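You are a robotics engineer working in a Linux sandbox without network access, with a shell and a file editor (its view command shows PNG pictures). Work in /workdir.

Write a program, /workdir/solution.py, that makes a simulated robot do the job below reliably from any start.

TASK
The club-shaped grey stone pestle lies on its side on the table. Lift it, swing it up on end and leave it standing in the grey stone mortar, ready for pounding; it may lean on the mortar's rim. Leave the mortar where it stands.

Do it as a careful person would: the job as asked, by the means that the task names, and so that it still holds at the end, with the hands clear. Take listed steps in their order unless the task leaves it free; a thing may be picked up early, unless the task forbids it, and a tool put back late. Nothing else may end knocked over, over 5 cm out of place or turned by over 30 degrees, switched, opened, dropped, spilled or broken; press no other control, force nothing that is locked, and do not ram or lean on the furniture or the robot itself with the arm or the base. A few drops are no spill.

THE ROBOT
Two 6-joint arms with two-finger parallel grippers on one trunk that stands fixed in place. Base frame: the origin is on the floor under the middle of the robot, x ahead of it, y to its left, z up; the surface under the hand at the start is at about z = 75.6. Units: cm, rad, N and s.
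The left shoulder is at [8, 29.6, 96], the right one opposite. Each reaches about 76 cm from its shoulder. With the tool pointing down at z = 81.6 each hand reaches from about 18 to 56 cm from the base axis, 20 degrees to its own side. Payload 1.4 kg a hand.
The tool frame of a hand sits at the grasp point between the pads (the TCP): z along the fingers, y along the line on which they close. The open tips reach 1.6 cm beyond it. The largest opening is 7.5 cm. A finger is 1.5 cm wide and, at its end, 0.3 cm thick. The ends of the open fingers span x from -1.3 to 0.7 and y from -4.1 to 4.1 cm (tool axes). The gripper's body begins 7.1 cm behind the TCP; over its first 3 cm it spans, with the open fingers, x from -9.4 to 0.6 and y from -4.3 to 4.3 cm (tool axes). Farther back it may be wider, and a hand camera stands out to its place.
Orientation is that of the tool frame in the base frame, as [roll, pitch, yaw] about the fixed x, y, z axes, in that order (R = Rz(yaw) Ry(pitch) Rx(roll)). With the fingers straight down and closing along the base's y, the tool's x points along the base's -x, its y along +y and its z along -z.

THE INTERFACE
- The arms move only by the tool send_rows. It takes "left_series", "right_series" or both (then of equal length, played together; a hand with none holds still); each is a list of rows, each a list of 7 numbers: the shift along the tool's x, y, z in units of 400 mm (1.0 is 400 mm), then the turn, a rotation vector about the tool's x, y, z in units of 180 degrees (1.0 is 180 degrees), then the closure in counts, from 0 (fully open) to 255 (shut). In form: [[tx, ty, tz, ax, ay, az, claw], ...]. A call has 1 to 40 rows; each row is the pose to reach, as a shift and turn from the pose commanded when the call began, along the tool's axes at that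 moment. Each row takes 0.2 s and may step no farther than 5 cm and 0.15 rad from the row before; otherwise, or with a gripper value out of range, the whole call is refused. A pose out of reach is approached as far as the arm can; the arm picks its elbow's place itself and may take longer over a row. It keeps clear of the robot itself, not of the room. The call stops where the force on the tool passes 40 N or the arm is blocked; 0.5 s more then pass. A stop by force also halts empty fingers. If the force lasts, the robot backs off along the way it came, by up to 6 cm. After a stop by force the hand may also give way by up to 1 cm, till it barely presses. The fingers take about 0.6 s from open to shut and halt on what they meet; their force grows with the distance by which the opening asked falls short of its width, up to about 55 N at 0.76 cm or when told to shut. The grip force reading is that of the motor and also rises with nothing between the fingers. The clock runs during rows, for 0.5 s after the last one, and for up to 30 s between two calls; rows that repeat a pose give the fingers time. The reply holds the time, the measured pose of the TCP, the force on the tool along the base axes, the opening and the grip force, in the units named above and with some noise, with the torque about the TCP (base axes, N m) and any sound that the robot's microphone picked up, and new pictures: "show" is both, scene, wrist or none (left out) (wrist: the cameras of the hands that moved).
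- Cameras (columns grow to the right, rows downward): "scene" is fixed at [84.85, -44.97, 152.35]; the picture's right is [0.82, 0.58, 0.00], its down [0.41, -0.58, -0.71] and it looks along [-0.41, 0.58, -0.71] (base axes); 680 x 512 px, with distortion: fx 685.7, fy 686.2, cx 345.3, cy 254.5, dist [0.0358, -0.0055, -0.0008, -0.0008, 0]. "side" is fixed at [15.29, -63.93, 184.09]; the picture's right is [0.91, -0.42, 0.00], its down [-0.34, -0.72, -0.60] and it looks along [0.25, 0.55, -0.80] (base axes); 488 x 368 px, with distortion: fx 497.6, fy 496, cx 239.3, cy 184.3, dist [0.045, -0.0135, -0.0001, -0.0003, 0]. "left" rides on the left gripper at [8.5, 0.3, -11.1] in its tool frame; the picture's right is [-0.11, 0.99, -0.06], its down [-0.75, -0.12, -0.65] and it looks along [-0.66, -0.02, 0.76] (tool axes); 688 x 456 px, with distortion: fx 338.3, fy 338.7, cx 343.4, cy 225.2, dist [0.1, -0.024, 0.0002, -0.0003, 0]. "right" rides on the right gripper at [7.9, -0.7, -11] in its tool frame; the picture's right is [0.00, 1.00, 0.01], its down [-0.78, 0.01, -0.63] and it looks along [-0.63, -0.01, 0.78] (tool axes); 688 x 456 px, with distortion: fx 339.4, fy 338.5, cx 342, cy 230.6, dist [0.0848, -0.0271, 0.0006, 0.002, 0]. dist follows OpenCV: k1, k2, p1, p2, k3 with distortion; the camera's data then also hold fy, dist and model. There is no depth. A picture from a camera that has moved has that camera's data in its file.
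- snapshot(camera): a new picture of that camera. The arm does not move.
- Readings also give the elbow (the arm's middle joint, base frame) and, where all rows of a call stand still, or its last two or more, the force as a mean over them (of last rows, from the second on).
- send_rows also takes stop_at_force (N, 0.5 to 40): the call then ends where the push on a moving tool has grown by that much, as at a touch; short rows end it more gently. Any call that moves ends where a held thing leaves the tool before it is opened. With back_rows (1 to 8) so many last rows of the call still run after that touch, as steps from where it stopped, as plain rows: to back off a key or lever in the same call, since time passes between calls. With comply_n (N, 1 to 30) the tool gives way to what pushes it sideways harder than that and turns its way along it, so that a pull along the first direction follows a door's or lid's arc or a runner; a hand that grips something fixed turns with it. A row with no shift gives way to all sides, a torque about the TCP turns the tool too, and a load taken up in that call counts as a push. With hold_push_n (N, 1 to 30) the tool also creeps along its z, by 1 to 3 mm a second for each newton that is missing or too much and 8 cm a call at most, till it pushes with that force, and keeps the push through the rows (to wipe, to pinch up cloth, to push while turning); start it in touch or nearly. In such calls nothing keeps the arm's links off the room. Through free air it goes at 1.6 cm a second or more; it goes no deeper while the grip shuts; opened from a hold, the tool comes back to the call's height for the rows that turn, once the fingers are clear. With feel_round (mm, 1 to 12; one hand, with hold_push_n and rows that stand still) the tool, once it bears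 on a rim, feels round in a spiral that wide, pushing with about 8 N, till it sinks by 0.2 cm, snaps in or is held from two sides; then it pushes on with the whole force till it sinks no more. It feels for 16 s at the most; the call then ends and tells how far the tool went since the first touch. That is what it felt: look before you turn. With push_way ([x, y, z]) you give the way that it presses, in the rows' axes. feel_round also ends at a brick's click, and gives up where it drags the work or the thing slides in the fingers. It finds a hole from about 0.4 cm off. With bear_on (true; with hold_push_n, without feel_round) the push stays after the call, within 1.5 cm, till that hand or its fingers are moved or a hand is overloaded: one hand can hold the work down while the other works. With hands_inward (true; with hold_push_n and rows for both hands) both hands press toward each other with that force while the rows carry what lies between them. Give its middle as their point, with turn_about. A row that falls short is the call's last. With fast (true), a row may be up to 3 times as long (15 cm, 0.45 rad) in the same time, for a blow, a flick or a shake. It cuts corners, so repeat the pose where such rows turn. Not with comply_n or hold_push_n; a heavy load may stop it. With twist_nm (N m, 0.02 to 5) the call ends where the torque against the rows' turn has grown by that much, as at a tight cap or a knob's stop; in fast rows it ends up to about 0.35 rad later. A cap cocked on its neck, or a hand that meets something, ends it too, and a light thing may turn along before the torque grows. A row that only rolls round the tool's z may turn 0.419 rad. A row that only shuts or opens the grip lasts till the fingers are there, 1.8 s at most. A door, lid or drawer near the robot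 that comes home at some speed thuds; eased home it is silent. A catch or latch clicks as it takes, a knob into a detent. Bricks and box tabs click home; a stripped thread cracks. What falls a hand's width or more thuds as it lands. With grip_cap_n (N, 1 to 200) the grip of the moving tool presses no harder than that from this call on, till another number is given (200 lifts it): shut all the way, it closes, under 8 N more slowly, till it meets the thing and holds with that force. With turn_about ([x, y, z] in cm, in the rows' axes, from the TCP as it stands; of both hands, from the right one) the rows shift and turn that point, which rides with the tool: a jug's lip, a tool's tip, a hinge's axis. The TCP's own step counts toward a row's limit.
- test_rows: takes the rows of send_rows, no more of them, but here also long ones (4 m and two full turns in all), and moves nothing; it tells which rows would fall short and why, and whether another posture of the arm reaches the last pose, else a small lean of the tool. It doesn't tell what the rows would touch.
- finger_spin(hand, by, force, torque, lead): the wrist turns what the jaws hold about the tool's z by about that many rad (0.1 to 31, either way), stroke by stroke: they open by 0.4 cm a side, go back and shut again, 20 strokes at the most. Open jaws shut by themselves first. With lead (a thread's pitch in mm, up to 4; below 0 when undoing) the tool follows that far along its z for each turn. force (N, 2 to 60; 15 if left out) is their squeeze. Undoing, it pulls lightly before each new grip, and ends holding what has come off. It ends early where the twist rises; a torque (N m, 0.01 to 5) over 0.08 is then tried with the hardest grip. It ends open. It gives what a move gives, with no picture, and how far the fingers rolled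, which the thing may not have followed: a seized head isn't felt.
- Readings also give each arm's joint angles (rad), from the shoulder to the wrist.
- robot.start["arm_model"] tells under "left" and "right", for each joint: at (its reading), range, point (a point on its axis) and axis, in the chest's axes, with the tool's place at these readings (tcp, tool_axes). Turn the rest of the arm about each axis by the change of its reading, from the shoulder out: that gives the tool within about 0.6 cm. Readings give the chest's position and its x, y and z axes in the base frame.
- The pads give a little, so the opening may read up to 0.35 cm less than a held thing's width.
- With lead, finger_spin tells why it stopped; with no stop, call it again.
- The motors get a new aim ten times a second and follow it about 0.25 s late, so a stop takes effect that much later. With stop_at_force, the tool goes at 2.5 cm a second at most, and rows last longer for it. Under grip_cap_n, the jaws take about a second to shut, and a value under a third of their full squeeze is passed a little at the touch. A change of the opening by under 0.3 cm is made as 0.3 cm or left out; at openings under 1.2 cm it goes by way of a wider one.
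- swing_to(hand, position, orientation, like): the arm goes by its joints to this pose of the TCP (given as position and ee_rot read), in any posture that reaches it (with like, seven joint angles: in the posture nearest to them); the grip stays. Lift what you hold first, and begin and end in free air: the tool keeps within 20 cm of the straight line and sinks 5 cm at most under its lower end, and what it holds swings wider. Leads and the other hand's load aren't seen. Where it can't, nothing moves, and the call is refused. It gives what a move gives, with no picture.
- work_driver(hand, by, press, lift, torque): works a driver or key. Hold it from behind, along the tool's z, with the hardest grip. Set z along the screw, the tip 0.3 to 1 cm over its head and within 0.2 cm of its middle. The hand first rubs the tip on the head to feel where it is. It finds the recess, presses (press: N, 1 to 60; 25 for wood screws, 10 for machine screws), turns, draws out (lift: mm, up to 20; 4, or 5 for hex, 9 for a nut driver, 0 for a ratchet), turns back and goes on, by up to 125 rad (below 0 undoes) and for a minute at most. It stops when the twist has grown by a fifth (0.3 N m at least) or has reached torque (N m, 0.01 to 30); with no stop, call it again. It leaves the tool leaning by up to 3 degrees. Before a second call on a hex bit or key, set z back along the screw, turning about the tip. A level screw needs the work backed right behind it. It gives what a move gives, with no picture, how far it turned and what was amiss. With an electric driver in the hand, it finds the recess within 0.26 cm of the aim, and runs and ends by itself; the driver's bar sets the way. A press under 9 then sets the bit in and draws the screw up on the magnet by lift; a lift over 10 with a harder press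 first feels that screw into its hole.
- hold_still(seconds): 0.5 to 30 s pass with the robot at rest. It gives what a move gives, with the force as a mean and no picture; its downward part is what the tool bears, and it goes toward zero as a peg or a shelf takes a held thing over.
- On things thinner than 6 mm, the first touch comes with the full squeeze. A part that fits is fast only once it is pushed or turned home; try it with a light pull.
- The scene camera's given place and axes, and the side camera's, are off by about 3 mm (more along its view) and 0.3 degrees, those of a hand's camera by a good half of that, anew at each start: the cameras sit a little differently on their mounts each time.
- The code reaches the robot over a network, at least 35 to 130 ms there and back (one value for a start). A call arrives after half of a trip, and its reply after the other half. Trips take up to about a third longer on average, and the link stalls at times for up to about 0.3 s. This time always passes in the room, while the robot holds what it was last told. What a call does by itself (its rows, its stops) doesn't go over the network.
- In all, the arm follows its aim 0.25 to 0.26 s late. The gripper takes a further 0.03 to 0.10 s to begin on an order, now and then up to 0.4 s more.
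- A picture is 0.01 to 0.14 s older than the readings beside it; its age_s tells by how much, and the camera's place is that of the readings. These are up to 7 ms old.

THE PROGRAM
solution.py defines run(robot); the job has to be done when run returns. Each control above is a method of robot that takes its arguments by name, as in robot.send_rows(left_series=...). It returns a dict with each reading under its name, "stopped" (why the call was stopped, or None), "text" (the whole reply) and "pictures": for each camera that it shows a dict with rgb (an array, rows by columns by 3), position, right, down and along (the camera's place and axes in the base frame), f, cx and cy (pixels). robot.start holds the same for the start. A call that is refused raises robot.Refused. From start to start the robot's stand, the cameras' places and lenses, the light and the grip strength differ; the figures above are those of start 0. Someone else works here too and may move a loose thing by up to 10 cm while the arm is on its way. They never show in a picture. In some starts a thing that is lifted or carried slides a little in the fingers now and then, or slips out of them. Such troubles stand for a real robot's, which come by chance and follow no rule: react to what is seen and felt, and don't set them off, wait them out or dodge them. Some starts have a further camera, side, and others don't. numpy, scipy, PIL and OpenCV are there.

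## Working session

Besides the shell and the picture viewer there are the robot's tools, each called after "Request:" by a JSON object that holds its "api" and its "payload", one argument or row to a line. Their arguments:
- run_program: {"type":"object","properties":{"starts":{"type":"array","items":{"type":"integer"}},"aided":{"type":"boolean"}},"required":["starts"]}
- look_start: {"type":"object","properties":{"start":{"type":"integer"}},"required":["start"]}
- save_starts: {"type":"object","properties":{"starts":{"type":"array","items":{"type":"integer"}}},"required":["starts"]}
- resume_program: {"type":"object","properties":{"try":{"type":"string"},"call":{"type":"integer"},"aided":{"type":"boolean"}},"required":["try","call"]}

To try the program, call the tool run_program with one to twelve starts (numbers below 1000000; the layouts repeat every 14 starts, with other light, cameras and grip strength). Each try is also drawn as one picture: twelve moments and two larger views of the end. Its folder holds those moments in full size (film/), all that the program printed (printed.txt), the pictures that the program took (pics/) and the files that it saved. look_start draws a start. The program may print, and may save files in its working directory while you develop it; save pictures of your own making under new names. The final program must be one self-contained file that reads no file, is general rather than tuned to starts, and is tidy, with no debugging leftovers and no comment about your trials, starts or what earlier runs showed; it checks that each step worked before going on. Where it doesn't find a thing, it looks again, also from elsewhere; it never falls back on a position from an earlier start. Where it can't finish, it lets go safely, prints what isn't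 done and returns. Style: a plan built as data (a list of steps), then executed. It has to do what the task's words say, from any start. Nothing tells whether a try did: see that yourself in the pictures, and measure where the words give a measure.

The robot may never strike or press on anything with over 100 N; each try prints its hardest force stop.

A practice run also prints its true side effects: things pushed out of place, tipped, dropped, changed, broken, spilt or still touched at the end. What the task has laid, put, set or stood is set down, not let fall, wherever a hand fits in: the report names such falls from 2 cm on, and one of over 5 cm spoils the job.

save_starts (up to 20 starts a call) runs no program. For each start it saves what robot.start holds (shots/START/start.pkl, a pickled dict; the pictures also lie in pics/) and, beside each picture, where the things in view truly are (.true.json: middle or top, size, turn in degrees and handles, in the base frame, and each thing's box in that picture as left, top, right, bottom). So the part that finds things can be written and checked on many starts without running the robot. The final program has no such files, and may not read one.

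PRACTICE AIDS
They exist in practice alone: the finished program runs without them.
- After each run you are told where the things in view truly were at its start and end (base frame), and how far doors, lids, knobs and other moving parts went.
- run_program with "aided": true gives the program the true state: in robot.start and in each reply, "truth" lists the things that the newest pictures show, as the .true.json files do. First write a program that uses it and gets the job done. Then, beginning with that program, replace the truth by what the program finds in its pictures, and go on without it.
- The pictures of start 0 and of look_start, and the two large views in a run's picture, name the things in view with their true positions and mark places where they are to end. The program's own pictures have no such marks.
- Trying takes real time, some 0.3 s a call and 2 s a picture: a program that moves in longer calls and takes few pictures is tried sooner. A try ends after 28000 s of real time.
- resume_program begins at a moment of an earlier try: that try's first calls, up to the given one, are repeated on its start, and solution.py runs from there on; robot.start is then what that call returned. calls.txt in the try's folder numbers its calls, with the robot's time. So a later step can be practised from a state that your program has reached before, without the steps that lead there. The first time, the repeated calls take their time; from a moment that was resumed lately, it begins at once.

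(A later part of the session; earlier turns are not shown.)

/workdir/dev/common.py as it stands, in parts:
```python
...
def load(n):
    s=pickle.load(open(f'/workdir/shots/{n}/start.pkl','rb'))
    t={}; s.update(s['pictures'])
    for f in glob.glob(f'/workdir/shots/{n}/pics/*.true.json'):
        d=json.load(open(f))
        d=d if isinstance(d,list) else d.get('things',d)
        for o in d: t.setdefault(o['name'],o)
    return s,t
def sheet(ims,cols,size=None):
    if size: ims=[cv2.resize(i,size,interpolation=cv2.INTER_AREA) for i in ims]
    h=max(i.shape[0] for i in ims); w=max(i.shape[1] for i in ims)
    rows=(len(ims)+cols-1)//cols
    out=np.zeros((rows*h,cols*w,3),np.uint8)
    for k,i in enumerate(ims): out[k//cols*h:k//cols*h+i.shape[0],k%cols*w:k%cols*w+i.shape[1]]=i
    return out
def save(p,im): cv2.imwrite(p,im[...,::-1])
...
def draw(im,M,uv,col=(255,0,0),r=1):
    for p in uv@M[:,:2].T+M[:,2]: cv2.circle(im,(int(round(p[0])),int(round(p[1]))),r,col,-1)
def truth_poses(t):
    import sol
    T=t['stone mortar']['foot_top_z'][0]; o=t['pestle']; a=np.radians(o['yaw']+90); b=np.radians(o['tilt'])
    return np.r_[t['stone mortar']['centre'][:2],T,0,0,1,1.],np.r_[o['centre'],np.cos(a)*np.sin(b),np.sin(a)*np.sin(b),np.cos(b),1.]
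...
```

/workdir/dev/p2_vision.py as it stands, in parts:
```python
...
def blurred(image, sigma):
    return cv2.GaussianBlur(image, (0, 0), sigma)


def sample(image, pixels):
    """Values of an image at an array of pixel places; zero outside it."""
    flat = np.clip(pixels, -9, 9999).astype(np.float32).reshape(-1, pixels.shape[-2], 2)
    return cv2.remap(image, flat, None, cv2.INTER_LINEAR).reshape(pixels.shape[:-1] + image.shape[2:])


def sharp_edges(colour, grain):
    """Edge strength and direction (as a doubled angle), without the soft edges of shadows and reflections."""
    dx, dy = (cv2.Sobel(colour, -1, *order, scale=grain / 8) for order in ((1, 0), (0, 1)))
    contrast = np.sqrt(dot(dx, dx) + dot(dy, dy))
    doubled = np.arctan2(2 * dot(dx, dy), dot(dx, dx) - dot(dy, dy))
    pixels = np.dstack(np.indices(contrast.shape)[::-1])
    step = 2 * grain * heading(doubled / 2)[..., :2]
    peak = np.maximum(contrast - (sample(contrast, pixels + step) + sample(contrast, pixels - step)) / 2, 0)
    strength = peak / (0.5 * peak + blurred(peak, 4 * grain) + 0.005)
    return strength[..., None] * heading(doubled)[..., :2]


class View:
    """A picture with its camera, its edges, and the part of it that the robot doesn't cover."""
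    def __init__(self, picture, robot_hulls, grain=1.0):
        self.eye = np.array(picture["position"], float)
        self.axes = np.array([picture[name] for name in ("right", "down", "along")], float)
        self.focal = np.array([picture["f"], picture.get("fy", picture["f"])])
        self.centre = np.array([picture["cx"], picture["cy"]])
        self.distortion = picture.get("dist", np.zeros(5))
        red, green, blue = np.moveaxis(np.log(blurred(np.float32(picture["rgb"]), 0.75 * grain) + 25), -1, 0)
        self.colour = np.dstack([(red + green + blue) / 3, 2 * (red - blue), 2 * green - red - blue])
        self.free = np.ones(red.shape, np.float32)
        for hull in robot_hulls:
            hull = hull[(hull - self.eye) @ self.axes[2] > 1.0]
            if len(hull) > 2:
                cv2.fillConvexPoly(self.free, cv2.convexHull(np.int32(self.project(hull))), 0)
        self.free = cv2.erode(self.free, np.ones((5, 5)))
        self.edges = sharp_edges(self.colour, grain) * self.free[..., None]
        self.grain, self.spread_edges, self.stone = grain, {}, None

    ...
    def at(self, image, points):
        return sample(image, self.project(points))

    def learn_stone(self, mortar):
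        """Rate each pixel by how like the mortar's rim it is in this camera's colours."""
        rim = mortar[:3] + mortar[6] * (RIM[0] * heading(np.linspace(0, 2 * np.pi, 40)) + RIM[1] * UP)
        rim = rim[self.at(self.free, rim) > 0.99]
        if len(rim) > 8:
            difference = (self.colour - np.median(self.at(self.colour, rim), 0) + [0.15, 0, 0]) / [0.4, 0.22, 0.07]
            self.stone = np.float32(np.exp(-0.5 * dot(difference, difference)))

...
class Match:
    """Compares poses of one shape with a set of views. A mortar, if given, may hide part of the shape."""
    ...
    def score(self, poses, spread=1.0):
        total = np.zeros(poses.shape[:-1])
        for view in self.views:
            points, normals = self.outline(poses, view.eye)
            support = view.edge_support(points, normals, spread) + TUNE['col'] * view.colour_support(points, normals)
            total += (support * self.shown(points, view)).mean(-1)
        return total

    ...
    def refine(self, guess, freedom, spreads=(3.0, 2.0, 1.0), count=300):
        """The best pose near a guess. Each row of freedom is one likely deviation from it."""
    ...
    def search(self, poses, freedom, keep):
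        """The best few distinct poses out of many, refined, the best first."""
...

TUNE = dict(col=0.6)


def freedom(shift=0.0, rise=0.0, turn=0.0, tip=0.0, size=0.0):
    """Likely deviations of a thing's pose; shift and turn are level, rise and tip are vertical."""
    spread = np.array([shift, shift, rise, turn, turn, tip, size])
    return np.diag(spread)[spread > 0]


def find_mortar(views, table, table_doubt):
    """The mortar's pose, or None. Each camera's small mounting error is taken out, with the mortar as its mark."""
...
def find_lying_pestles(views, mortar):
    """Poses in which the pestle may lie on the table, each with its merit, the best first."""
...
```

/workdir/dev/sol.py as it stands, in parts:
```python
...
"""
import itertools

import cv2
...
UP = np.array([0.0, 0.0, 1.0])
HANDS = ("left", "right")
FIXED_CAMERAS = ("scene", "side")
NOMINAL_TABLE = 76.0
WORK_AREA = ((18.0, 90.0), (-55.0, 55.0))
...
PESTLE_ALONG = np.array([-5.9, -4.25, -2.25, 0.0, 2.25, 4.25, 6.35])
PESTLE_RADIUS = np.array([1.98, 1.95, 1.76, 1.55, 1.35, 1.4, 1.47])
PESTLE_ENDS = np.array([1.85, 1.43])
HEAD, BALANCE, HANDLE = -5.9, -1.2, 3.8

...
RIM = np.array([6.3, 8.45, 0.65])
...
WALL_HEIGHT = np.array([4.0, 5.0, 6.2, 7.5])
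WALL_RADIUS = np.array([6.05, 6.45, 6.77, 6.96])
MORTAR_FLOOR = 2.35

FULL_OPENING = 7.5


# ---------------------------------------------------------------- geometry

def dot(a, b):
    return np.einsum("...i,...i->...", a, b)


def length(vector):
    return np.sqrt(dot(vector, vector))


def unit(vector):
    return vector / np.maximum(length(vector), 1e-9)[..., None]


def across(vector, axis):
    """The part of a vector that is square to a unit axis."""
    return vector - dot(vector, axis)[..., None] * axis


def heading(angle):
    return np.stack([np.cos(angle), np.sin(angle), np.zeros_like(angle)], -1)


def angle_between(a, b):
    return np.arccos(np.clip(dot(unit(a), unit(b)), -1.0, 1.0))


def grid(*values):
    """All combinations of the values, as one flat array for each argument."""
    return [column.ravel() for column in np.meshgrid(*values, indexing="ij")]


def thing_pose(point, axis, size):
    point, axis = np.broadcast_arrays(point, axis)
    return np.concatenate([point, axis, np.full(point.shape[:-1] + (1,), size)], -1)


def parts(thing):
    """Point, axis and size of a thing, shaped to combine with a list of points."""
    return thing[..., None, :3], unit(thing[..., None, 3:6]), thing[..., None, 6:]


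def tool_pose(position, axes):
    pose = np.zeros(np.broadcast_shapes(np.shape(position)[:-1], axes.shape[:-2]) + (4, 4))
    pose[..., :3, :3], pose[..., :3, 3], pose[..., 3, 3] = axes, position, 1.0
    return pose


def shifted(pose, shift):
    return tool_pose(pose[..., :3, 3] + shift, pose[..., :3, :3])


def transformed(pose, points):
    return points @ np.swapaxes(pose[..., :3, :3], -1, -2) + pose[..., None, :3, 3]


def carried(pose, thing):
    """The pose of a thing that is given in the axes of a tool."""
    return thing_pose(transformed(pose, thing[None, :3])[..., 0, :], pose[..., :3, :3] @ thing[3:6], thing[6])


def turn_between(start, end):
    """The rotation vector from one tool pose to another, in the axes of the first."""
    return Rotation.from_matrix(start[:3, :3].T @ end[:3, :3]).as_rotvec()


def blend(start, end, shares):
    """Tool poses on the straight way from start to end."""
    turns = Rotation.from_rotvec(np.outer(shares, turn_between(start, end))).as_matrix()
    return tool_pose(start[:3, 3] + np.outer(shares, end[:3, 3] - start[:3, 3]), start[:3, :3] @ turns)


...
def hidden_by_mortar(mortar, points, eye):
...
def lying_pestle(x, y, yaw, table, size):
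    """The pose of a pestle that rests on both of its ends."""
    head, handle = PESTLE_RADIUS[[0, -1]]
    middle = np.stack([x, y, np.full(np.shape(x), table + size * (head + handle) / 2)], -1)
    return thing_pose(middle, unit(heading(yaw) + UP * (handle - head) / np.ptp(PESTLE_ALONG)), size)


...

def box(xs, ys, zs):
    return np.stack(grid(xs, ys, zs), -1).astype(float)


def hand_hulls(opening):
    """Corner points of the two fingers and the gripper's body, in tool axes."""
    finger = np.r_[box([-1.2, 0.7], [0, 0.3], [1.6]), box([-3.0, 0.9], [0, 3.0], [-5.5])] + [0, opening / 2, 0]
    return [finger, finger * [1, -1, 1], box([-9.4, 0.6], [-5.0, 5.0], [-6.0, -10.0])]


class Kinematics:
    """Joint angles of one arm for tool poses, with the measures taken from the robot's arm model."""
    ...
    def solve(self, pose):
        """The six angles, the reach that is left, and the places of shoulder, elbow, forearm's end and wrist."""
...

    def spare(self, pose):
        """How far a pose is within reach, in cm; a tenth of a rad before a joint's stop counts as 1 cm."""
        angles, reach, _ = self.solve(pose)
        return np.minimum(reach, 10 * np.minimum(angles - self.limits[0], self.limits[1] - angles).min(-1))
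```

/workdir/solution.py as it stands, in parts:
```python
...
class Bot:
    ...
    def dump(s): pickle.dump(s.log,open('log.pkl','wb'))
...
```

View /workdir/dev/a.png

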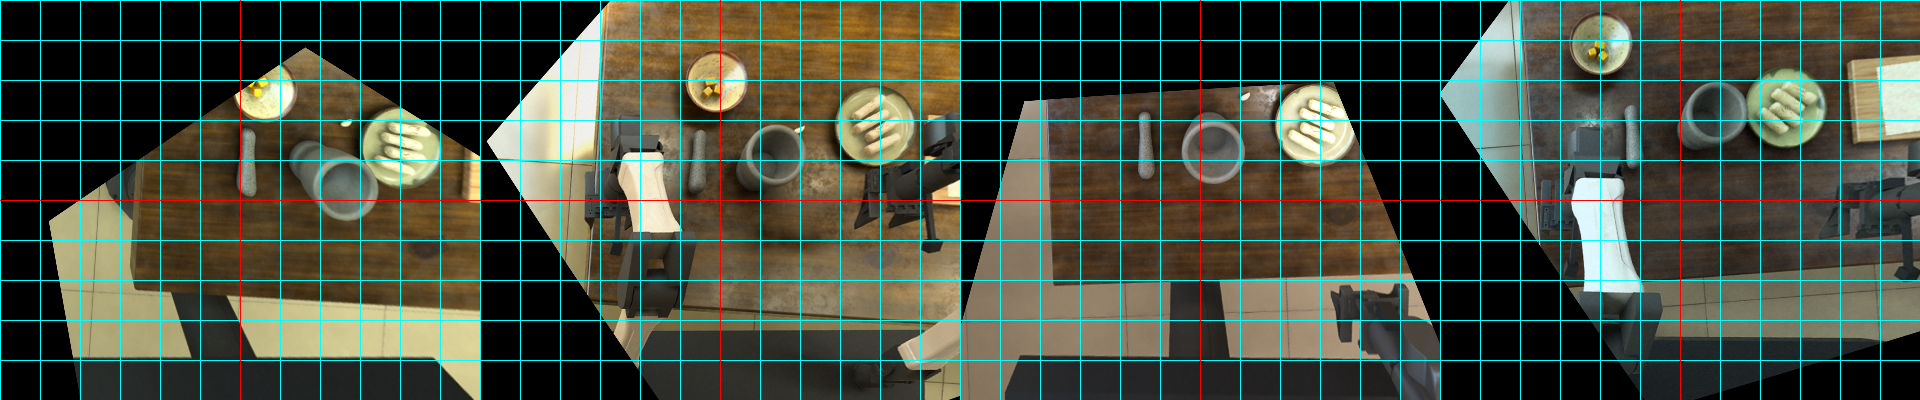

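```bash
cd /workdir/dev; python3 - <<'E'
s=open('p0_head.py').read()
s=s.replace("HEAD, BALANCE, HANDLE = -5.9, -1.2, 3.8","HEAD, BALANCE, HANDLE = -5.9, -1.2, 3.0")
s=s.replace("import itertools\n","from collections import namedtuple\n")
s=s.replace("FULL_OPENING = 7.5\n","""FULL_OPENING = 7.5
HANDLE_SLANT = np.radians(-25)  # of the fingers, from square to the pestle; below 0 is toward its head
LEAN = np.radians(20)           # of the pestle as it is laid against the rim
RIM_GAP = 0.1                   # between pestle and rim when the fingers open
CARRY_HEIGHT = 3.0
HOVER_HEIGHT = 4.5
""")
open('p0_head.py','w').write(s)
s=open('p2_vision.py').read()
s=s.replace("TUNE['col']","0.6").replace("TUNE = dict(col=0.6)\n\n\n","")
s=s.replace('''    strength = peak / (0.5 * peak + blurred(peak, 4 * grain) + 0.005)
    return strength[..., None] * heading(doubled)[..., :2]''','''    return peak, heading(doubled)[..., :2]''')
s=s.replace("Edge strength and direction","Edge contrast and direction")
s=s.replace('''        self.edges = sharp_edges(self.colour, grain) * self.free[..., None]
''','''        self.contrast, direction = sharp_edges(self.colour, grain)
        strength = self.contrast / (0.5 * self.contrast + blurred(self.contrast, 4 * grain) + 0.005)
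        self.edges = (strength * self.free)[..., None] * direction
''')
s+='''def find_pestle_near(view, expected, mortar):
    """The lying pestle in a hand's close view, either way round, and the quality of the match."""
    match = Match(pestle_outline, [view], mortar)
    shifts, turns = np.arange(-3.5, 3.6, 0.5), np.arange(-0.3, 0.31, 0.1)
    x, y, rise, turn = grid(shifts, shifts, [-1.0, 0.0, 1.0], np.r_[turns, turns + np.pi])
    axes = heading(np.arctan2(expected[4], expected[3]) + turn) + UP * expected[5]
    poses = thing_pose(expected[:3] + np.stack([x, y, rise], -1), axes, expected[6])
    pose = match.search(poses, freedom(0.5, 0.6, 0.06, 0.05, 0.015), 4)[0]
    return pose, match.quality(pose)


def find_held_pestle(view, tool, held):
    """The pestle's pose in the axes of the tool that holds it, and the quality of the match."""
    match = Match(pestle_outline, [view])
    along, slant = grip_measures(held)
    slides, pivots = grid(np.arange(-3.0, 3.1, 0.5), np.radians(np.arange(-40, 41, 5)))
    poses = np.array([carried(tool, grip_at(along + slide, slant + pivot, held[6]))
                      for slide, pivot in zip(slides, pivots)])
    guess = poses[np.argmax(match.score(poses, 3.0) - 0.005 * abs(slides) - 0.05 * abs(pivots))]
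    axis, closing = guess[3:6], tool[:3, 1]
    play = np.array([thing_pose(0.6 * axis, 0.0, 0.0),
                     thing_pose(0.3 * np.cross(axis, closing), 0.0, 0.0),
                     thing_pose(0.2 * closing, 0.0, 0.0),
                     thing_pose(0.0, 0.03 * closing, 0.0),
                     0.1 * thing_pose(np.cross(closing, guess[:3] - tool[:3, 3]), np.cross(closing, axis), 0.0)])
    pose = match.refine(guess, play)
    return carried(np.linalg.inv(tool), pose), match.quality(pose)


def find_standing_pestle(views, mortar, size):
    """The pestle as it rests in the mortar on its head, and the quality of the match."""
    for view in views:
        view.learn_stone(mortar)
    match = Match(pestle_outline, views, mortar)
    toward, lean = grid(np.radians(np.arange(0, 360, 8)), np.radians(np.arange(14, 58, 4)))
    poses = leaning_pestle(mortar, heading(toward), lean[:, None], 0.0, size)
    pose = match.search(poses, freedom(0.25, 0.15, 0.04, 0.04), 4)[0]
    return pose, match.quality(pose)


class BareTable:
    """How far each place on the table is from other things and from the table's edge."""

    CELL = 0.25

    def __init__(self, views, mortar, pestle):
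        xs, ys = (np.arange(*span, self.CELL) for span in WORK_AREA)
        places = box(xs, ys, [mortar[2]]).reshape(len(xs), len(ys), 3)
        offset = places - pestle[:3]
        at_pestle = length(offset - np.clip(dot(offset, pestle[3:6]), -6, 6)[..., None] * pestle[3:6]) < 6.5
        taken = np.zeros(at_pestle.shape, bool)
        for view in views:
            edges = np.float32(blurred(view.contrast, 1.0) > 0.025) * cv2.erode(view.free, np.ones((17, 17)))
            at_mortar = cv2.dilate(np.uint8(hidden_by_mortar(mortar, places, view.eye)
                                            | (length(places - mortar[:3]) < RIM[0])), np.ones((15, 15)))
            taken |= (view.at(edges, places) > 0.5) & (at_mortar == 0) & ~at_pestle
        self.distance = self.CELL * cv2.distanceTransform(np.uint8(~taken), cv2.DIST_L2, 5)

    def room(self, points):
        return sample(self.distance, (points[..., :2] - np.array(WORK_AREA)[:, 0])[..., ::-1] / self.CELL)


'''
open('p2_vision.py','w').write(s)
s=open('p1_shapes.py').read()
s+='''def leaning_pestle(mortar, toward, lean, gap, size):
    """The pose of a pestle with its head on the mortar's floor and its shaft a gap away from the rim."""
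    up = mortar[3:6]
    toward = unit(across(toward, up))
    head_height = MORTAR_FLOOR * mortar[6] + PESTLE_ENDS[0] * size
    from_rim = RIM[2] * mortar[6] + np.interp(-1.0, PESTLE_ALONG, PESTLE_RADIUS) * size + gap
    head_out = RIM[0] * mortar[6] - (RIM[1] * mortar[6] - head_height) * np.tan(lean) - from_rim / np.cos(lean)
    axis = np.cos(lean) * up + np.sin(lean) * toward
    return thing_pose(mortar[:3] + head_height * up + head_out * toward - HEAD * size * axis, axis, size)


def pestle_points(pestle, along=PESTLE_ALONG):
    middle, axis, size = parts(pestle)
    return middle + np.reshape(along, (-1, 1)) * size * axis


def distance_from_mortar(mortar, points):
    """How far points are outside the mortar, taken as solid."""
    offset = points - mortar[:3]
    beside = length(offset[..., :2]) - mortar[6] * np.interp(offset[..., 2], WALL_HEIGHT, WALL_RADIUS)
    return np.maximum(beside, offset[..., 2] - mortar[6] * (RIM[1] + RIM[2]))


def grip_at(along, slant, size):
    """The pestle's pose in tool axes when it is held at a place along it, with the fingers at a slant."""
    axis = np.array([-np.cos(slant), 0.0, np.sin(slant)])
    return thing_pose(-along * size * axis, axis, size)


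def grip_measures(grip):
    """The place along the pestle and the slant of a grip."""
    return -dot(grip[:3], grip[3:6]) / grip[6], np.arctan2(grip[5], -grip[3])


def tool_for(grip, pestle, facing=-UP):
    """The tool pose that has the pestle in this grip, with the fingers pointing as nearly as they can along facing."""
    def frame(axis, other):
        second = unit(across(np.broadcast_to(other, axis.shape), axis))
        return np.stack([axis, second, np.cross(axis, second)], -1)

    axes = frame(unit(pestle[..., 3:6]), facing) @ frame(grip[3:6], UP).T
    return tool_pose(pestle[..., :3] - axes @ grip[:3], axes)


'''
open('p1_shapes.py','w').write(s)
s=open('p3_arm.py').read()
b='''def box(xs, ys, zs):
    return np.stack(grid(xs, ys, zs), -1).astype(float)


'''
s=s.replace(b,'')
h=open('p0_head.py').read().replace("def thing_pose(",b+"def thing_pose("); open('p0_head.py','w').write(h)
s+='''class StepFailed(Exception):
    """A step didn't have the effect that the plan counts on."""


class Arm:
    """One soft arm. It comes to rest off its aim, so each move shifts the aim by what the tool has yet to go."""

    def __init__(self, robot, name):
        self.robot, self.name = robot, name
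        self.kinematics = Kinematics(robot.start["arm_model"][name], np.array(robot.start["chest position"]))
        self.read(robot.start)
        self.aim, self.closure = self.pose, 0
        picture = robot.start["pictures"].get(name) or robot.snapshot(camera=name)["pictures"][name]
        self.camera = (picture["position"] - self.pose[:3, 3]) @ self.pose[:3, :3]

    def read(self, reply):
        axes = Rotation.from_euler("xyz", reply[f"{self.name}_ee_rot"]).as_matrix()
        self.pose = tool_pose(np.array(reply[f"{self.name}_position"]), axes)
        self.opening = reply[f"{self.name}_gripper_width"]

    def send(self, aims, closures):
        for first in range(0, len(aims), 40):
            rows = [[*(aim[:3, 3] - self.aim[:3, 3]) @ self.aim[:3, :3] / 40, *turn_between(self.aim, aim) / np.pi]
                    for aim in aims[first:first + 40]]
            series = [[*map(float, row), int(closure)] for row, closure in zip(rows, closures[first:])]
            reply = self.robot.send_rows(**{f"{self.name}_series": series})
            self.read(reply)
            self.aim = self.pose if reply["stopped"] else aims[first + len(rows) - 1]
            if reply["stopped"]:
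                raise StepFailed(reply["stopped"])

    def move(self, goal, pace=1.0):
        """One smooth, straight move."""
        lead = self.aim[:3, 3] - self.pose[:3, 3]
        if length(lead) > 6.0:
            raise StepFailed(f"the {self.name} hand is held back")
        end = tool_pose(goal[:3, 3] + lead, goal[:3, :3] @ self.pose[:3, :3].T @ self.aim[:3, :3])
        rows = max(length(end[:3, 3] - self.aim[:3, 3]) / 2.0, length(turn_between(self.aim, end)) / 0.08) / pace
        time = np.linspace(0, 1, int(rows) + 4)[1:]
        aims = self.kinematics.within_reach(blend(self.aim, end, time * time * (3 - 2 * time)))
        self.send(aims, [self.closure] * len(aims))

    def settle(self, goal, tolerance=0.3, pace=1.0):
        """Move, and correct until the tool is there."""
        for _ in range(6):
            self.move(goal, pace)
            error = max(length(goal[:3, 3] - self.pose[:3, 3]), 10 * length(turn_between(self.pose, goal)))
            if error < tolerance:
                return
        if error > tolerance + 0.8:
            raise StepFailed(f"the {self.name} hand stays {error:.1f} cm off its goal")

    def touch_down(self, goal, beyond):
        """Sink in short steps over goal until the tool is borne up, at most a distance beyond it; then stop pressing."""
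        stalls = 0
        while stalls < 3:
            height = self.pose[2, 3]
            if height < goal[2, 3] - beyond:
                raise StepFailed(f"the {self.name} hand met nothing on its way down")
            self.move(shifted(self.pose, -0.4 * UP) if stalls else shifted(goal, (height - 0.4 - goal[2, 3]) * UP))
            if height - self.pose[2, 3] > 0.12:
                stalls = 0
            elif stalls < 2 or self.pose[2, 3] - self.aim[2, 3] > (0.2 if self.closure == 255 else 1.0):
                stalls += 1
        self.relax()

    def relax(self):
        """Bring the aim to where the tool is, so that it neither presses nor springs when the fingers open."""
        self.send(blend(self.aim, self.pose, np.linspace(0, 1, 6)[1:]), [self.closure] * 5)

    def set_fingers(self, opening, rows=3):
        closures = np.clip(255 * (1 - np.linspace(self.opening - 0.3, opening, rows) / FULL_OPENING), 0, 255)
        self.closure = int(closures[-1])
        self.send([self.aim] * (rows + 2), [*closures, self.closure, self.closure])

    def hulls(self, own_camera):
        """Point sets whose convex hulls cover the arm; for its own camera, the hand alone."""
        hulls = [transformed(self.pose, hull) for hull in hand_hulls(self.opening)]
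        if own_camera:
            return hulls
        shoulder, elbow, end, wrist = self.kinematics.solve(self.pose)[2]
        palm, camera = transformed(self.pose, np.array([self.kinematics.wrist + 5.5 * UP, 1.08 * self.camera]))
        motor = wrist + 7 * unit(np.cross(wrist - end, np.cross(UP, shoulder - self.kinematics.base)))
        ball = unit(box(*[[-1, 0, 1]] * 3))
        links = [(shoulder, elbow, 5), (elbow, end, 5), (end, wrist, 4.5), (wrist, motor, 4.5), (wrist, palm, 4.5),
                 (palm, camera, 1.7)]
        return hulls + [np.r_[a + radius * ball, b + radius * ball] for a, b, radius in links]

    def clearance(self, poses, mortar, opening=FULL_OPENING):
        """The least distance of the hand from the mortar and, but for the fingertips, from the table."""
        fingers = np.concatenate(hand_hulls(opening)[:2])
        body = box([-9.4, -4.4, 0.6], [-5.0, 0.0, 5.0], [-6.5])
        points = transformed(poses, np.r_[fingers, body, [1.08 * self.camera, self.kinematics.wrist]])
        radii = np.r_[np.zeros(len(fingers) + len(body)), 1.6, 8.0]
        above = (points[..., 2] - mortar[2] - radii)[..., len(fingers):]
        return np.minimum(above.min(-1), (distance_from_mortar(mortar, points) - radii).min(-1))


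'''
s=s.replace('''    def spare(self, pose):''','''    def within_reach(self, poses):
        """The poses, drawn in toward the shoulder where the arm would have to be longer."""
        _, reach, joints = self.solve(poses)
        return shifted(poses, np.minimum(reach - 0.3, 0)[..., None] * unit(joints[..., 2, :] - joints[..., 0, :]))

    def spare(self, pose):''')
open('p3_arm.py','w').write(s)
E
cat > p4_job.py <<'E'
# ---------------------------------------------------------------- what the robot knows

class World:
    """The arms, and the mortar and the pestle as they were last seen or felt."""

    def __init__(self, robot):
        self.robot = robot
        self.arms = [Arm(robot, name) for name in HANDS]
        self.cameras = [name for name in FIXED_CAMERAS if name in robot.start["pictures"]]
        self.table, self.table_doubt = NOMINAL_TABLE, 0.7
        self.mortar = self.pestle = self.bare_table = None
        self.holder = self.grip = None

    def view(self, camera):
        picture = self.robot.snapshot(camera=camera)["pictures"][camera]
        hulls = [hull for arm in self.arms for hull in arm.hulls(camera == arm.name)]
        return View(picture, hulls, 1.6 if camera in HANDS else 1.0)

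    def fixed_views(self):
        return [self.view(camera) for camera in self.cameras]

    def rest(self, seconds=0.5):
        reply = self.robot.hold_still(seconds=seconds)
        for arm in self.arms:
            arm.read(reply)

    def toward_mortar(self, arm):
        return unit(across(self.mortar[:3] - arm.kinematics.base, UP))


# ---------------------------------------------------------------- choosing grips, places and ways

def shortfall(value, wanted):
    return np.maximum(wanted - value, 0.0)


def hand_down(position, yaw, slant=0.0):
    return tool_for(grip_at(0.0, slant, 1.0), thing_pose(position, heading(yaw), 1.0))


def look_pose(grasp):
    """Where the hand's camera has the whole pestle in view before a grasp."""
    return shifted(grasp, 7.5 * UP + 4.0 * unit(across(grasp[..., :3, 0], UP)))


def grasp_strain(world, arm, grasp):
    """Zero for a grasp on the table with reach and room to spare, over one where it can't be made."""
    spare = np.minimum(arm.kinematics.spare(grasp), arm.kinematics.spare(shifted(grasp, HOVER_HEIGHT * UP)))
    room = np.minimum(*(arm.clearance(shifted(grasp, rise * UP), world.mortar) for rise in (0.0, HOVER_HEIGHT)))
    return np.maximum(shortfall(spare, 2.5) / 2.0, shortfall(room, 3.5) / 3.2)


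def standing_tool(world, arm, grip, gap, rise):
    """The tool pose that has the pestle leaning toward the arm, a gap from the rim and a rise over the floor."""
    facing = world.toward_mortar(arm)
    return shifted(tool_for(grip, leaning_pestle(world.mortar, -facing, LEAN, gap, grip[6]), facing), rise * UP)


def over_mortar(world, arm, grip):
    return standing_tool(world, arm, grip, 1.6, (RIM[1] + RIM[2] - MORTAR_FLOOR) * world.mortar[6] + CARRY_HEIGHT)


def standing_strain(world, arm, grip):
    """Zero if the arm can easily stand the pestle in the mortar with this grip, over one if it can't."""
    poses = np.array([over_mortar(world, arm, grip), standing_tool(world, arm, grip, 0.0, 0.0)])
    return max(shortfall(arm.kinematics.spare(poses).min(), 3.0) / 2.4,
               shortfall(arm.clearance(poses, world.mortar).min(), 2.0) / 1.5)


def choose_fetch(world):
    """How to lay the pestle down so that its handle can be gripped: arm, grip, place, and the arm that goes on."""
    pestle, size = world.pestle, world.pestle[6]
    handle = grip_at(HANDLE, HANDLE_SLANT, size)
    x, y, yaw = grid(np.arange(34.0, 62.0, 1.5), np.arange(-33.0, 34.0, 1.5), np.radians(np.arange(0, 360, 10)))
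    places = lying_pestle(x, y, yaw, world.mortar[2], size)
    points = pestle_points(places)
    place_cost = (length(places[:, :2] - pestle[:2]) + 3 * angle_between(places[:, 3:6], pestle[3:6])
                  + 3 * shortfall(world.bare_table.room(points).min(-1), 11.0)
                  + 3 * shortfall(distance_from_mortar(world.mortar, points).min(-1), 8.0))

    def cost_of(strain):
        return 25 * strain ** 2 + np.where(strain > 1, np.inf, 0)

    go_on = {arm: cost_of(grasp_strain(world, arm, tool_for(handle, places))) * 3
             + cost_of(standing_strain(world, arm, handle)) for arm in world.arms}
    options = []
    for arm in world.arms:
        for square in (0.0, np.pi):
            along, slant = grid(np.arange(-6.2, 6.0, 0.5), np.radians(np.arange(-46, 47, 2)))
            grips = [grip_at(a, square + s, size) for a, s in zip(along, slant)]
            grasps = np.array([tool_for(grip, pestle) for grip in grips])
            grip_cost = (cost_of(grasp_strain(world, arm, grasps)) + 2 * abs(along - BALANCE) + 4 * abs(slant)
                         + 2 * shortfall(world.bare_table.room(grasps[:, :3, 3]), 8.0))
            grip = grips[np.argmin(grip_cost)]
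            lay_cost = grip_cost.min() + place_cost + cost_of(grasp_strain(world, arm, tool_for(grip, places)))
            for second in world.arms:
                cost = lay_cost + go_on[second] + 5 * (second is not arm)
                options.append((cost.min(), arm, grip, places[np.argmin(cost)], second))
    cost, *choice = min(options, key=lambda option: option[0])
    if not np.isfinite(cost):
        raise StepFailed("the pestle or the mortar is out of reach")
    return choice


def travel(world, arm, goal, tolerance=0.8, pace=1.0):
    """Go to goal by the simplest way that stays within reach and clear of the mortar and the table."""
    def raised(pose):
        return arm.kinematics.within_reach(shifted(pose, shortfall(pose[2, 3], world.table + 15.0) * UP))

    def margin(way):
        poses = np.concatenate([blend(a, b, np.linspace(0, 1, 20)) for a, b in zip([arm.pose] + way, way)])
        room = np.full(len(poses), np.inf)
        if world.mortar is not None:
            room = arm.clearance(poses, world.mortar, arm.opening)
            if world.holder is arm:
                points = pestle_points(carried(poses, world.grip))
                room = np.minimum(room, (distance_from_mortar(world.mortar, points) - PESTLE_RADIUS).min(-1))
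        return min(arm.kinematics.spare(poses).min(), room.min() - min(2.0, room[0], room[-1]) + 0.3, 0.0)

    middle = (arm.pose[:3, 3] + goal[:3, 3]) / 2
    out = across(middle - arm.kinematics.base, UP)
    easy = hand_down(middle - unit(out) * shortfall(40.0, length(out)), np.arctan2(out[1], out[0]))
    ways = [[goal], [easy, goal], [raised(arm.pose), goal], [raised(goal), goal],
            [raised(arm.pose), raised(goal), goal], [raised(arm.pose), raised(easy), raised(goal), goal]]
    for pose in max(ways, key=margin):
        arm.settle(pose, tolerance if pose is goal else 1.5, pace)


# ---------------------------------------------------------------- steps

def park(world, arm):
    """Draw the hand back beside the trunk, where it hides nothing."""
    home = hand_down(arm.kinematics.base * [1, 1.05, 1] + [16.0, 0.0, -1.0], 0.0)
    if length(arm.pose[:3, 3] - home[:3, 3]) > 3.0:
        if arm.pose[2, 3] < world.table + 11.0:
            arm.move(shifted(arm.pose, (world.table + 13.0 - arm.pose[2, 3]) * UP))
        travel(world, arm, home, 2.0)


def survey(world):
    views = world.fixed_views()
    world.mortar = find_mortar(views, world.table, world.table_doubt)
    if world.mortar is None:
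        raise StepFailed("the mortar isn't in sight")
    merit, world.pestle = find_lying_pestles(views, world.mortar)[0]
    print("survey", world.mortar, merit, world.pestle)
    world.bare_table = BareTable(views, world.mortar, world.pestle)


def sight_grasp(world, arm, grip):
    """The grasp on the pestle as the hand's own camera sees it now."""
    pestle, quality = find_pestle_near(world.view(arm.name), world.pestle, world.mortar)
    print("sight", pestle, quality)
    if quality < 0.3 or dot(pestle[3:6], world.pestle[3:6]) < 0:
        raise StepFailed("the pestle doesn't lie as expected")
    world.pestle = lying_pestle(*pestle[:2], np.arctan2(pestle[4], pestle[3]), world.mortar[2], world.pestle[6])
    grasp = tool_for(grip, world.pestle)
    if grasp_strain(world, arm, grasp) > 1.05:
        raise StepFailed("the planned grip can't be made where the pestle lies")
    return grasp


def reach(world, arm, grip):
    travel(world, arm, look_pose(tool_for(grip, world.pestle)))
    arm.settle(shifted(sight_grasp(world, arm, grip), HOVER_HEIGHT * UP), 0.5, 0.6)


def take(world, arm, grip):
    grasp = sight_grasp(world, arm, grip)
    if length(grasp[:2, 3] - arm.pose[:2, 3]) > 0.8:
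        arm.settle(shifted(grasp, HOVER_HEIGHT * UP), 0.5)
    arm.move(shifted(grasp, (0.8 + world.table_doubt) * UP), 0.4)
    arm.touch_down(grasp, 2.5)
    felt = transformed(arm.pose, np.concatenate(hand_hulls(arm.opening)))[:, 2].min()
    print("felt", felt)
    if felt > world.mortar[2] + 1.2 + world.table_doubt:
        raise StepFailed("the fingers met something above the table")
    world.table = world.mortar[2] = felt
    world.table_doubt = 0.3
    arm.set_fingers(0.0, 6)
    thickness = 2 * grip[6] * np.interp(grip_measures(grip)[0], PESTLE_ALONG, PESTLE_RADIUS)
    print("width", arm.opening, thickness)
    if abs(arm.opening - thickness) > 0.7:
        raise StepFailed(f"the fingers shut to {arm.opening:.1f} cm where the pestle is {thickness:.1f} cm thick")
    world.holder, world.grip = arm, grip


def check_hold(world, arm):
    """See that the pestle is still in the fingers, and how it sits there now."""
    if arm.opening < 1.5:
        raise StepFailed("the pestle has left the fingers")
    grip, quality = find_held_pestle(world.view(arm.name), arm.pose, world.grip)
    print("hold", grip, grip_measures(grip), quality)
    if quality > 0.25:
        world.grip = grip


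def lift(world, arm):
    inward = unit(across(arm.kinematics.base - arm.pose[:3, 3], UP))
    arm.settle(shifted(arm.pose, (CARRY_HEIGHT + 0.5) * UP + inward), 1.2, 0.5)
    check_hold(world, arm)


def carry(world, arm, place):
    travel(world, arm, shifted(tool_for(world.grip, place), CARRY_HEIGHT * UP), 0.8, 0.7)
    check_hold(world, arm)


def lay_down(world, arm, place):
    goal = tool_for(world.grip, place)
    arm.move(shifted(goal, 1.2 * UP), 0.4)
    arm.touch_down(goal, 3.0)
    world.pestle = place


def let_go(world, arm):
    arm.set_fingers(FULL_OPENING, 12)
    world.holder = world.grip = None
    if arm.opening < FULL_OPENING - 1.0:
        raise StepFailed("the fingers didn't open")


def rise(world, arm):
    arm.settle(arm.kinematics.within_reach(shifted(arm.pose, (HOVER_HEIGHT + 2.0) * UP)), 1.8, 0.5)


def sight_mortar(world):
    mortar = find_mortar(world.fixed_views(), world.table, world.table_doubt)
    print("mortar", mortar)
    if mortar is None:
        raise StepFailed("the mortar isn't in sight")
    moved = length(mortar[:2] - world.mortar[:2])
    world.mortar = mortar
    return moved


def swing_up(world, arm):
    """Turn the pestle on end about its head, which stays a little above the table."""
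    start, end = arm.pose, standing_tool(world, arm, world.grip, 0.0, 0.0)
    head = pestle_points(world.grip, HEAD)
    place = transformed(start, head)[0]
    place[2] = world.table + PESTLE_RADIUS[0] + CARRY_HEIGHT + 1.5
    for pose in blend(start, end, [0.25, 0.5, 0.75, 1.0]):
        arm.settle(shifted(pose, place - transformed(pose, head)[0]), 1.5, 0.8)
    check_hold(world, arm)


def bring_over(world, arm):
    sight_mortar(world)
    goal = over_mortar(world, arm, world.grip)
    arm.settle(shifted(goal, across(arm.pose[:3, 3] - goal[:3, 3], UP)), 1.0, 0.7)
    arm.settle(goal, 0.5, 0.7)
    check_hold(world, arm)
    sight_mortar(world)


def lower_in(world, arm):
    arm.settle(over_mortar(world, arm, world.grip), 0.5)
    arm.move(standing_tool(world, arm, world.grip, 1.4, 2.0), 0.4)
    arm.touch_down(standing_tool(world, arm, world.grip, 1.4, 0.0), 2.5)
    check_hold(world, arm)
    world.fixed_views()


def lean_on_rim(world, arm):
    goal = standing_tool(world, arm, world.grip, RIM_GAP, 0.0)
    goal[2, 3] = arm.pose[2, 3]
    arm.settle(goal, 0.2, 0.3)
    arm.relax()
    check_hold(world, arm)
    world.fixed_views()


def back_off(world, arm):
    arm.settle(shifted(arm.pose, -9.0 * world.toward_mortar(arm) + 3.0 * UP), 2.0, 0.5)


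def check_standing(world):
    world.rest(2.0)
    pose, quality = find_standing_pestle(world.fixed_views(), world.mortar, world.pestle[6])
    print("standing", pose, np.degrees(angle_between(pose[3:6], UP)), quality)


# ---------------------------------------------------------------- the plan

Step = namedtuple("Step", "name action arguments")


def pick_up_steps(arm, grip):
    return [Step("reach over the pestle", reach, (arm, grip)),
            Step("grip the pestle", take, (arm, grip)),
            Step("lift the pestle", lift, (arm,))]


def build_plan(world):
    handle = grip_at(HANDLE, HANDLE_SLANT, world.pestle[6])
    arm, grip, place, second = choose_fetch(world)
    print("fetch", arm.name, grip_measures(grip), place, second.name)
    plan = pick_up_steps(arm, grip) + [
        Step("carry the pestle nearer", carry, (arm, place)),
        Step("lay the pestle down", lay_down, (arm, place)),
        Step("let go", let_go, (arm,)),
        Step("raise the hand", rise, (arm,))]
    if second is not arm:
        plan.append(Step("make room for the other hand", park, (arm,)))
    arm = second
    return plan + pick_up_steps(arm, handle) + [
        Step("swing the pestle up on end", swing_up, (arm,)),
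        Step("bring it over the mortar", bring_over, (arm,)),
        Step("lower it to the mortar's floor", lower_in, (arm,)),
        Step("lean it on the rim", lean_on_rim, (arm,)),
        Step("let go", let_go, (arm,)),
        Step("back off", back_off, (arm,)),
        Step("draw the hand back", park, (arm,)),
        Step("see that the pestle stands", check_standing, ())]


def execute(world, plan):
    for step in plan:
        print(step.name)
        step.action(world, *step.arguments)


def run(robot):
    world = World(robot)
    try:
        execute(world, [Step("draw the hand back", park, (arm,)) for arm in world.arms] + [Step("look", survey, ())])
        execute(world, build_plan(world))
    except StepFailed as e:
        print("FAILED", e)
E
cat > wrap.py <<'E'

# ---- development wrapper
import pickle as _pk, sys as _sys, contextlib as _cl, traceback as _tb
np.set_printoptions(precision=2, suppress=True, linewidth=200)
_run = run
class _Rec:
    def __init__(s, r):
        s.r = r; s.start = dict(r.start); s.Refused = r.Refused; s.log = [('start', r.start, {})]; s.truth = {}
        if _NOSIDE: s.start['pictures'] = {k: v for k, v in r.start['pictures'].items() if k != 'side'}
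    def __getattr__(s, name):
        f = getattr(s.r, name)
        def call(**kw):
            rep = f(**kw); fr = _sys._getframe(1); names = []; w = arm = None
            while fr:
                names.append(fr.f_code.co_name); w = w or fr.f_locals.get('world')
                if arm is None and isinstance(fr.f_locals.get('self'), Arm): arm = fr.f_locals['self']; aims = fr.f_locals.get('aims')
                if fr.f_code.co_name in ('execute', 'run'): break
                fr = fr.f_back
            tag = '/'.join(n for n in names[-2::-1] if n not in ('send', '<listcomp>', 'view'))
            st = {k: None if getattr(w, k, None) is None else np.copy(getattr(w, k)) for k in ('mortar', 'pestle', 'grip', 'table')}
            s.log.append((tag, rep, st))
            tr = rep.get('truth') or []
            for o in (tr.get('things', []) if isinstance(tr, dict) else tr): s.truth[o['name']] = o
            if name == 'send_rows' and arm:
                h = arm.name
                print('      .', len(s.log) - 1, tag, rep['time'], h[0], rep[h + '_position'], 'lead', aims[-1][:3, 3] - rep[h + '_position'], 'F', rep[h + '_force'], rep[h + '_gripper_width'], rep['stopped'] or '', rep.get('sound', '') or rep.get('heard', ''))
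            elif name == 'snapshot' and 'pestle' in s.truth:
                print('      T', len(s.log) - 1, kw['camera'], [s.truth['pestle'][k] for k in ('centre', 'yaw', 'tilt')], s.truth['stone mortar']['centre'])
            return rep
        return call
def run(robot):
    r = _Rec(robot)
    with open('out.txt', 'w') as f, _cl.redirect_stdout(f):
        try: _run(r)
        except Exception: _tb.print_exc(file=f); print('CRASH', file=_sys.stderr)
    _pk.dump(r.log, open('log.pkl', 'wb'))
E
cat > mk.sh <<'E'
cd /workdir/dev; cat p[0-9]_*.py > sol.py; cat sol.py wrap.py > ../solution.py; echo "_NOSIDE = ${1:-False}" >> ../solution.py
E
sh mk.sh; cat > t_plan.py <<'E'
from common import *; from sol import *; import time
np.set_printoptions(precision=2,suppress=True,linewidth=200)
class Fake:
    def __init__(s,st): s.start=st
    def snapshot(s,camera): return s.start
ims=[]
for n in range(14):
    s,t=load(n); w=World(Fake(s)); w.mortar,w.pestle=truth_poses(t); V=w.fixed_views()
    w.bare_table=B=BareTable(V,w.mortar,w.pestle); t0=time.time()
    arm,grip,place,second=choose_fetch(w); a,sl=grip_measures(grip); h=grip_at(HANDLE,HANDLE_SLANT,1.)
    g=tool_for(grip,w.pestle)
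    print(n,arm.name,second.name,round(a,1),round(np.degrees(sl)),'spare %.1f clear %.1f'%(arm.kinematics.spare(g),arm.clearance(g,w.mortar)),place[:2],round(np.degrees(np.arctan2(place[4],place[3]))),np.array([standing_strain(w,k,h) for k in w.arms]),round(time.time()-t0,1))
    xs,ys=(np.arange(*a,.25) for a in WORK_AREA); P=box(xs,ys,[w.mortar[2]]).reshape(len(xs),len(ys),3)
    im=V[0].at(s['scene']['rgb'],P); im[B.distance==0]=(255,0,0)
    draw(im,np.eye(3)[:2],(pestle_points(place)[:,:2]-[18,-55])[:,::-1]*4,(0,255,0),5); ims.append(im[::-1,::-1])
print(arm.kinematics.spare(hand_down(arm.kinematics.base * [1, 1.05, 1] + [16.0, 0.0, -1.0], 0.0)))
save('a.png',sheet(ims[:12],4))
E
python3 t_plan.py
```

```text
0 left left -1.2 34 spare 9.9 clear 3.3 [52. 24.] 80 [0. 0.] 1.0
1 right left -3.7 46 spare 4.0 clear 2.6 [46.  3.] 60 [0.   0.15] 1.0
2 left left -1.2 40 spare 3.3 clear 3.6 [52.  22.5] 80 [0. 0.] 0.9
3 left left -1.2 44 spare 3.1 clear 3.3 [47.5  9. ] 60 [0.   0.34] 0.9
4 left left -2.2 46 spare 8.4 clear 2.4 [46.   7.5] 60 [0. 0.] 0.9
5 left left -3.7 46 spare 6.0 clear 2.6 [40.  9.] 50 [0.   0.07] 0.9
6 left left -1.2 40 spare 7.7 clear 2.7 [47.5 10.5] 60 [0. 0.] 1.0
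7 left left -1.2 42 spare 5.7 clear 3.0 [47.5 18. ] 70 [0. 0.] 1.0
8 left left -1.2 32 spare 3.5 clear 3.4 [52. 24.] 90 [0. 0.] 1.0
9 left left -1.2 44 spare 6.5 clear 2.5 [50.5 25.5] 80 [0. 0.] 1.0
10 left left -4.2 44 spare 11.4 clear 2.9 [50.5 16.5] 70 [0.   0.24] 1.0
11 left left -2.7 44 spare 4.9 clear 2.7 [50.5 15. ] 70 [0. 0.] 1.0
12 left left -1.2 34 spare 2.9 clear 3.1 [47.5 18. ] 70 [0. 0.] 1.0
13 left left -1.2 44 spare 5.8 clear 3.0 [50.5 15. ] 70 [0. 0.] 0.9
3.053691842406494
```

View /workdir/dev/a.png

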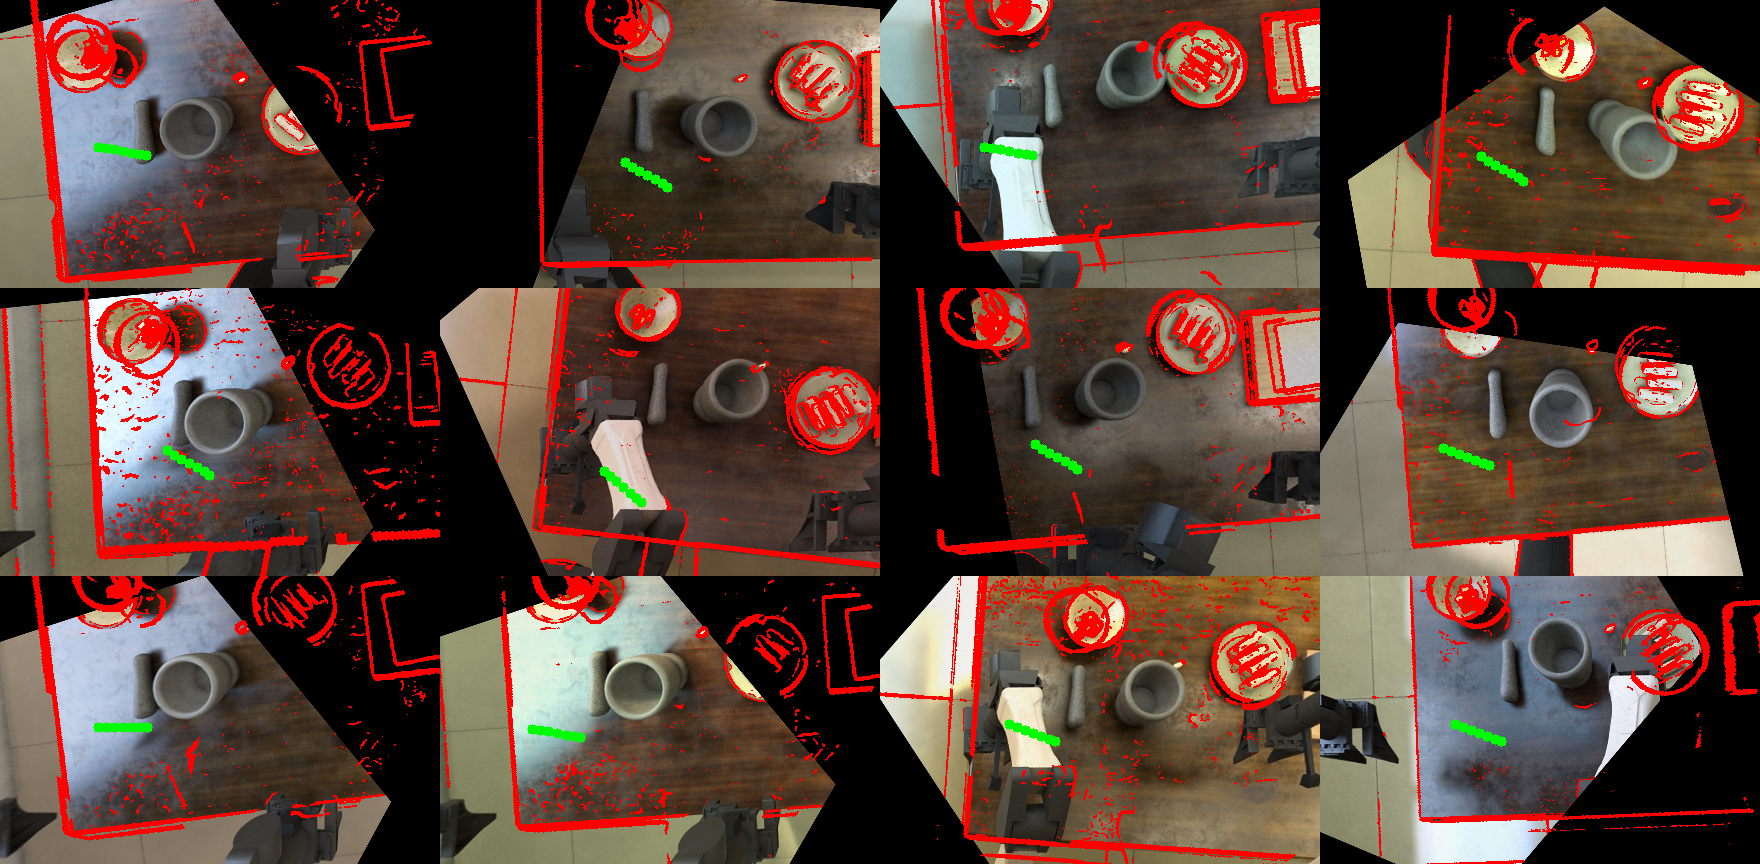

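```bash
cd /workdir/dev; python3 - <<'E'
s=open('p1_shapes.py').read()
s=s.replace("""    return np.maximum(beside, offset[..., 2] - mortar[6] * (RIM[1] + RIM[2]))""","""    above = offset[..., 2] - mortar[6] * (RIM[1] + RIM[2])
    return np.where(np.minimum(beside, above) > 0, np.hypot(beside, above), np.maximum(beside, above))""")
open('p1_shapes.py','w').write(s)
s=open('p2_vision.py').read()
s=s.replace("""            edges = np.float32(blurred(view.contrast, 1.0) > 0.025) * cv2.erode(view.free, np.ones((17, 17)))
""","""            edges = view.bold_lines * cv2.erode(view.free, np.ones((17, 17)))
""")
s=s.replace("""        self.contrast, direction = sharp_edges(self.colour, grain)
        strength = self.contrast / (0.5 * self.contrast + blurred(self.contrast, 4 * grain) + 0.005)
""","""        contrast, direction = sharp_edges(self.colour, grain)
        self.bold_lines = length(blurred(contrast[..., None] * direction, 3.0)) > 0.018
        strength = contrast / (0.5 * contrast + blurred(contrast, 4 * grain) + 0.005)
""")
open('p2_vision.py','w').write(s)
E
sh mk.sh; export OMP_NUM_THREADS=1 OPENBLAS_NUM_THREADS=1; sed -i "s/sheet(ims\[:12\],4)/sheet(ims[:12],4,(330,216))/" t_plan.py; python3 t_plan.py
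```

```text
0 left left -1.2 18 spare 3.5 clear 3.0 [52. 18.] 80 [0. 0.] 1.0
1 right left -3.7 46 spare 4.0 clear 2.6 [50.5  9. ] 70 [0.   0.15] 1.0
2 left left -1.2 40 spare 3.3 clear 3.6 [50.5 13.5] 70 [0. 0.] 1.0
3 left left -1.2 44 spare 3.1 clear 3.3 [43.  3.] 50 [0.   0.34] 1.0
4 left left -2.7 46 spare 8.8 clear 2.6 [43. 15.] 50 [0. 0.] 1.0
5 right left -4.2 46 spare 2.5 clear 2.7 [50.5  6. ] 70 [0.   0.07] 1.0
6 left left -1.2 28 spare 3.1 clear 2.7 [53.5 18. ] 80 [0. 0.] 1.0
7 left left -1.2 42 spare 5.7 clear 3.0 [50.5 18. ] 70 [0. 0.] 1.0
8 left left -1.2 32 spare 3.5 clear 3.7 [53.5 24. ] -100 [0. 0.] 1.1
9 left left -1.2 44 spare 6.5 clear 2.5 [50.5 13.5] 70 [0. 0.] 1.0
10 right left -3.7 46 spare 3.2 clear 2.7 [50.5 16.5] 80 [0.   0.24] 1.0
11 left left -2.7 44 spare 4.9 clear 2.7 [47.5  7.5] 60 [0. 0.] 1.0
12 left left -1.2 34 spare 2.9 clear 3.1 [50.5 13.5] 70 [0. 0.] 1.0
13 left left -1.2 44 spare 5.8 clear 3.0 [50.5 13.5] 70 [0. 0.] 1.0
3.053691842406494
```

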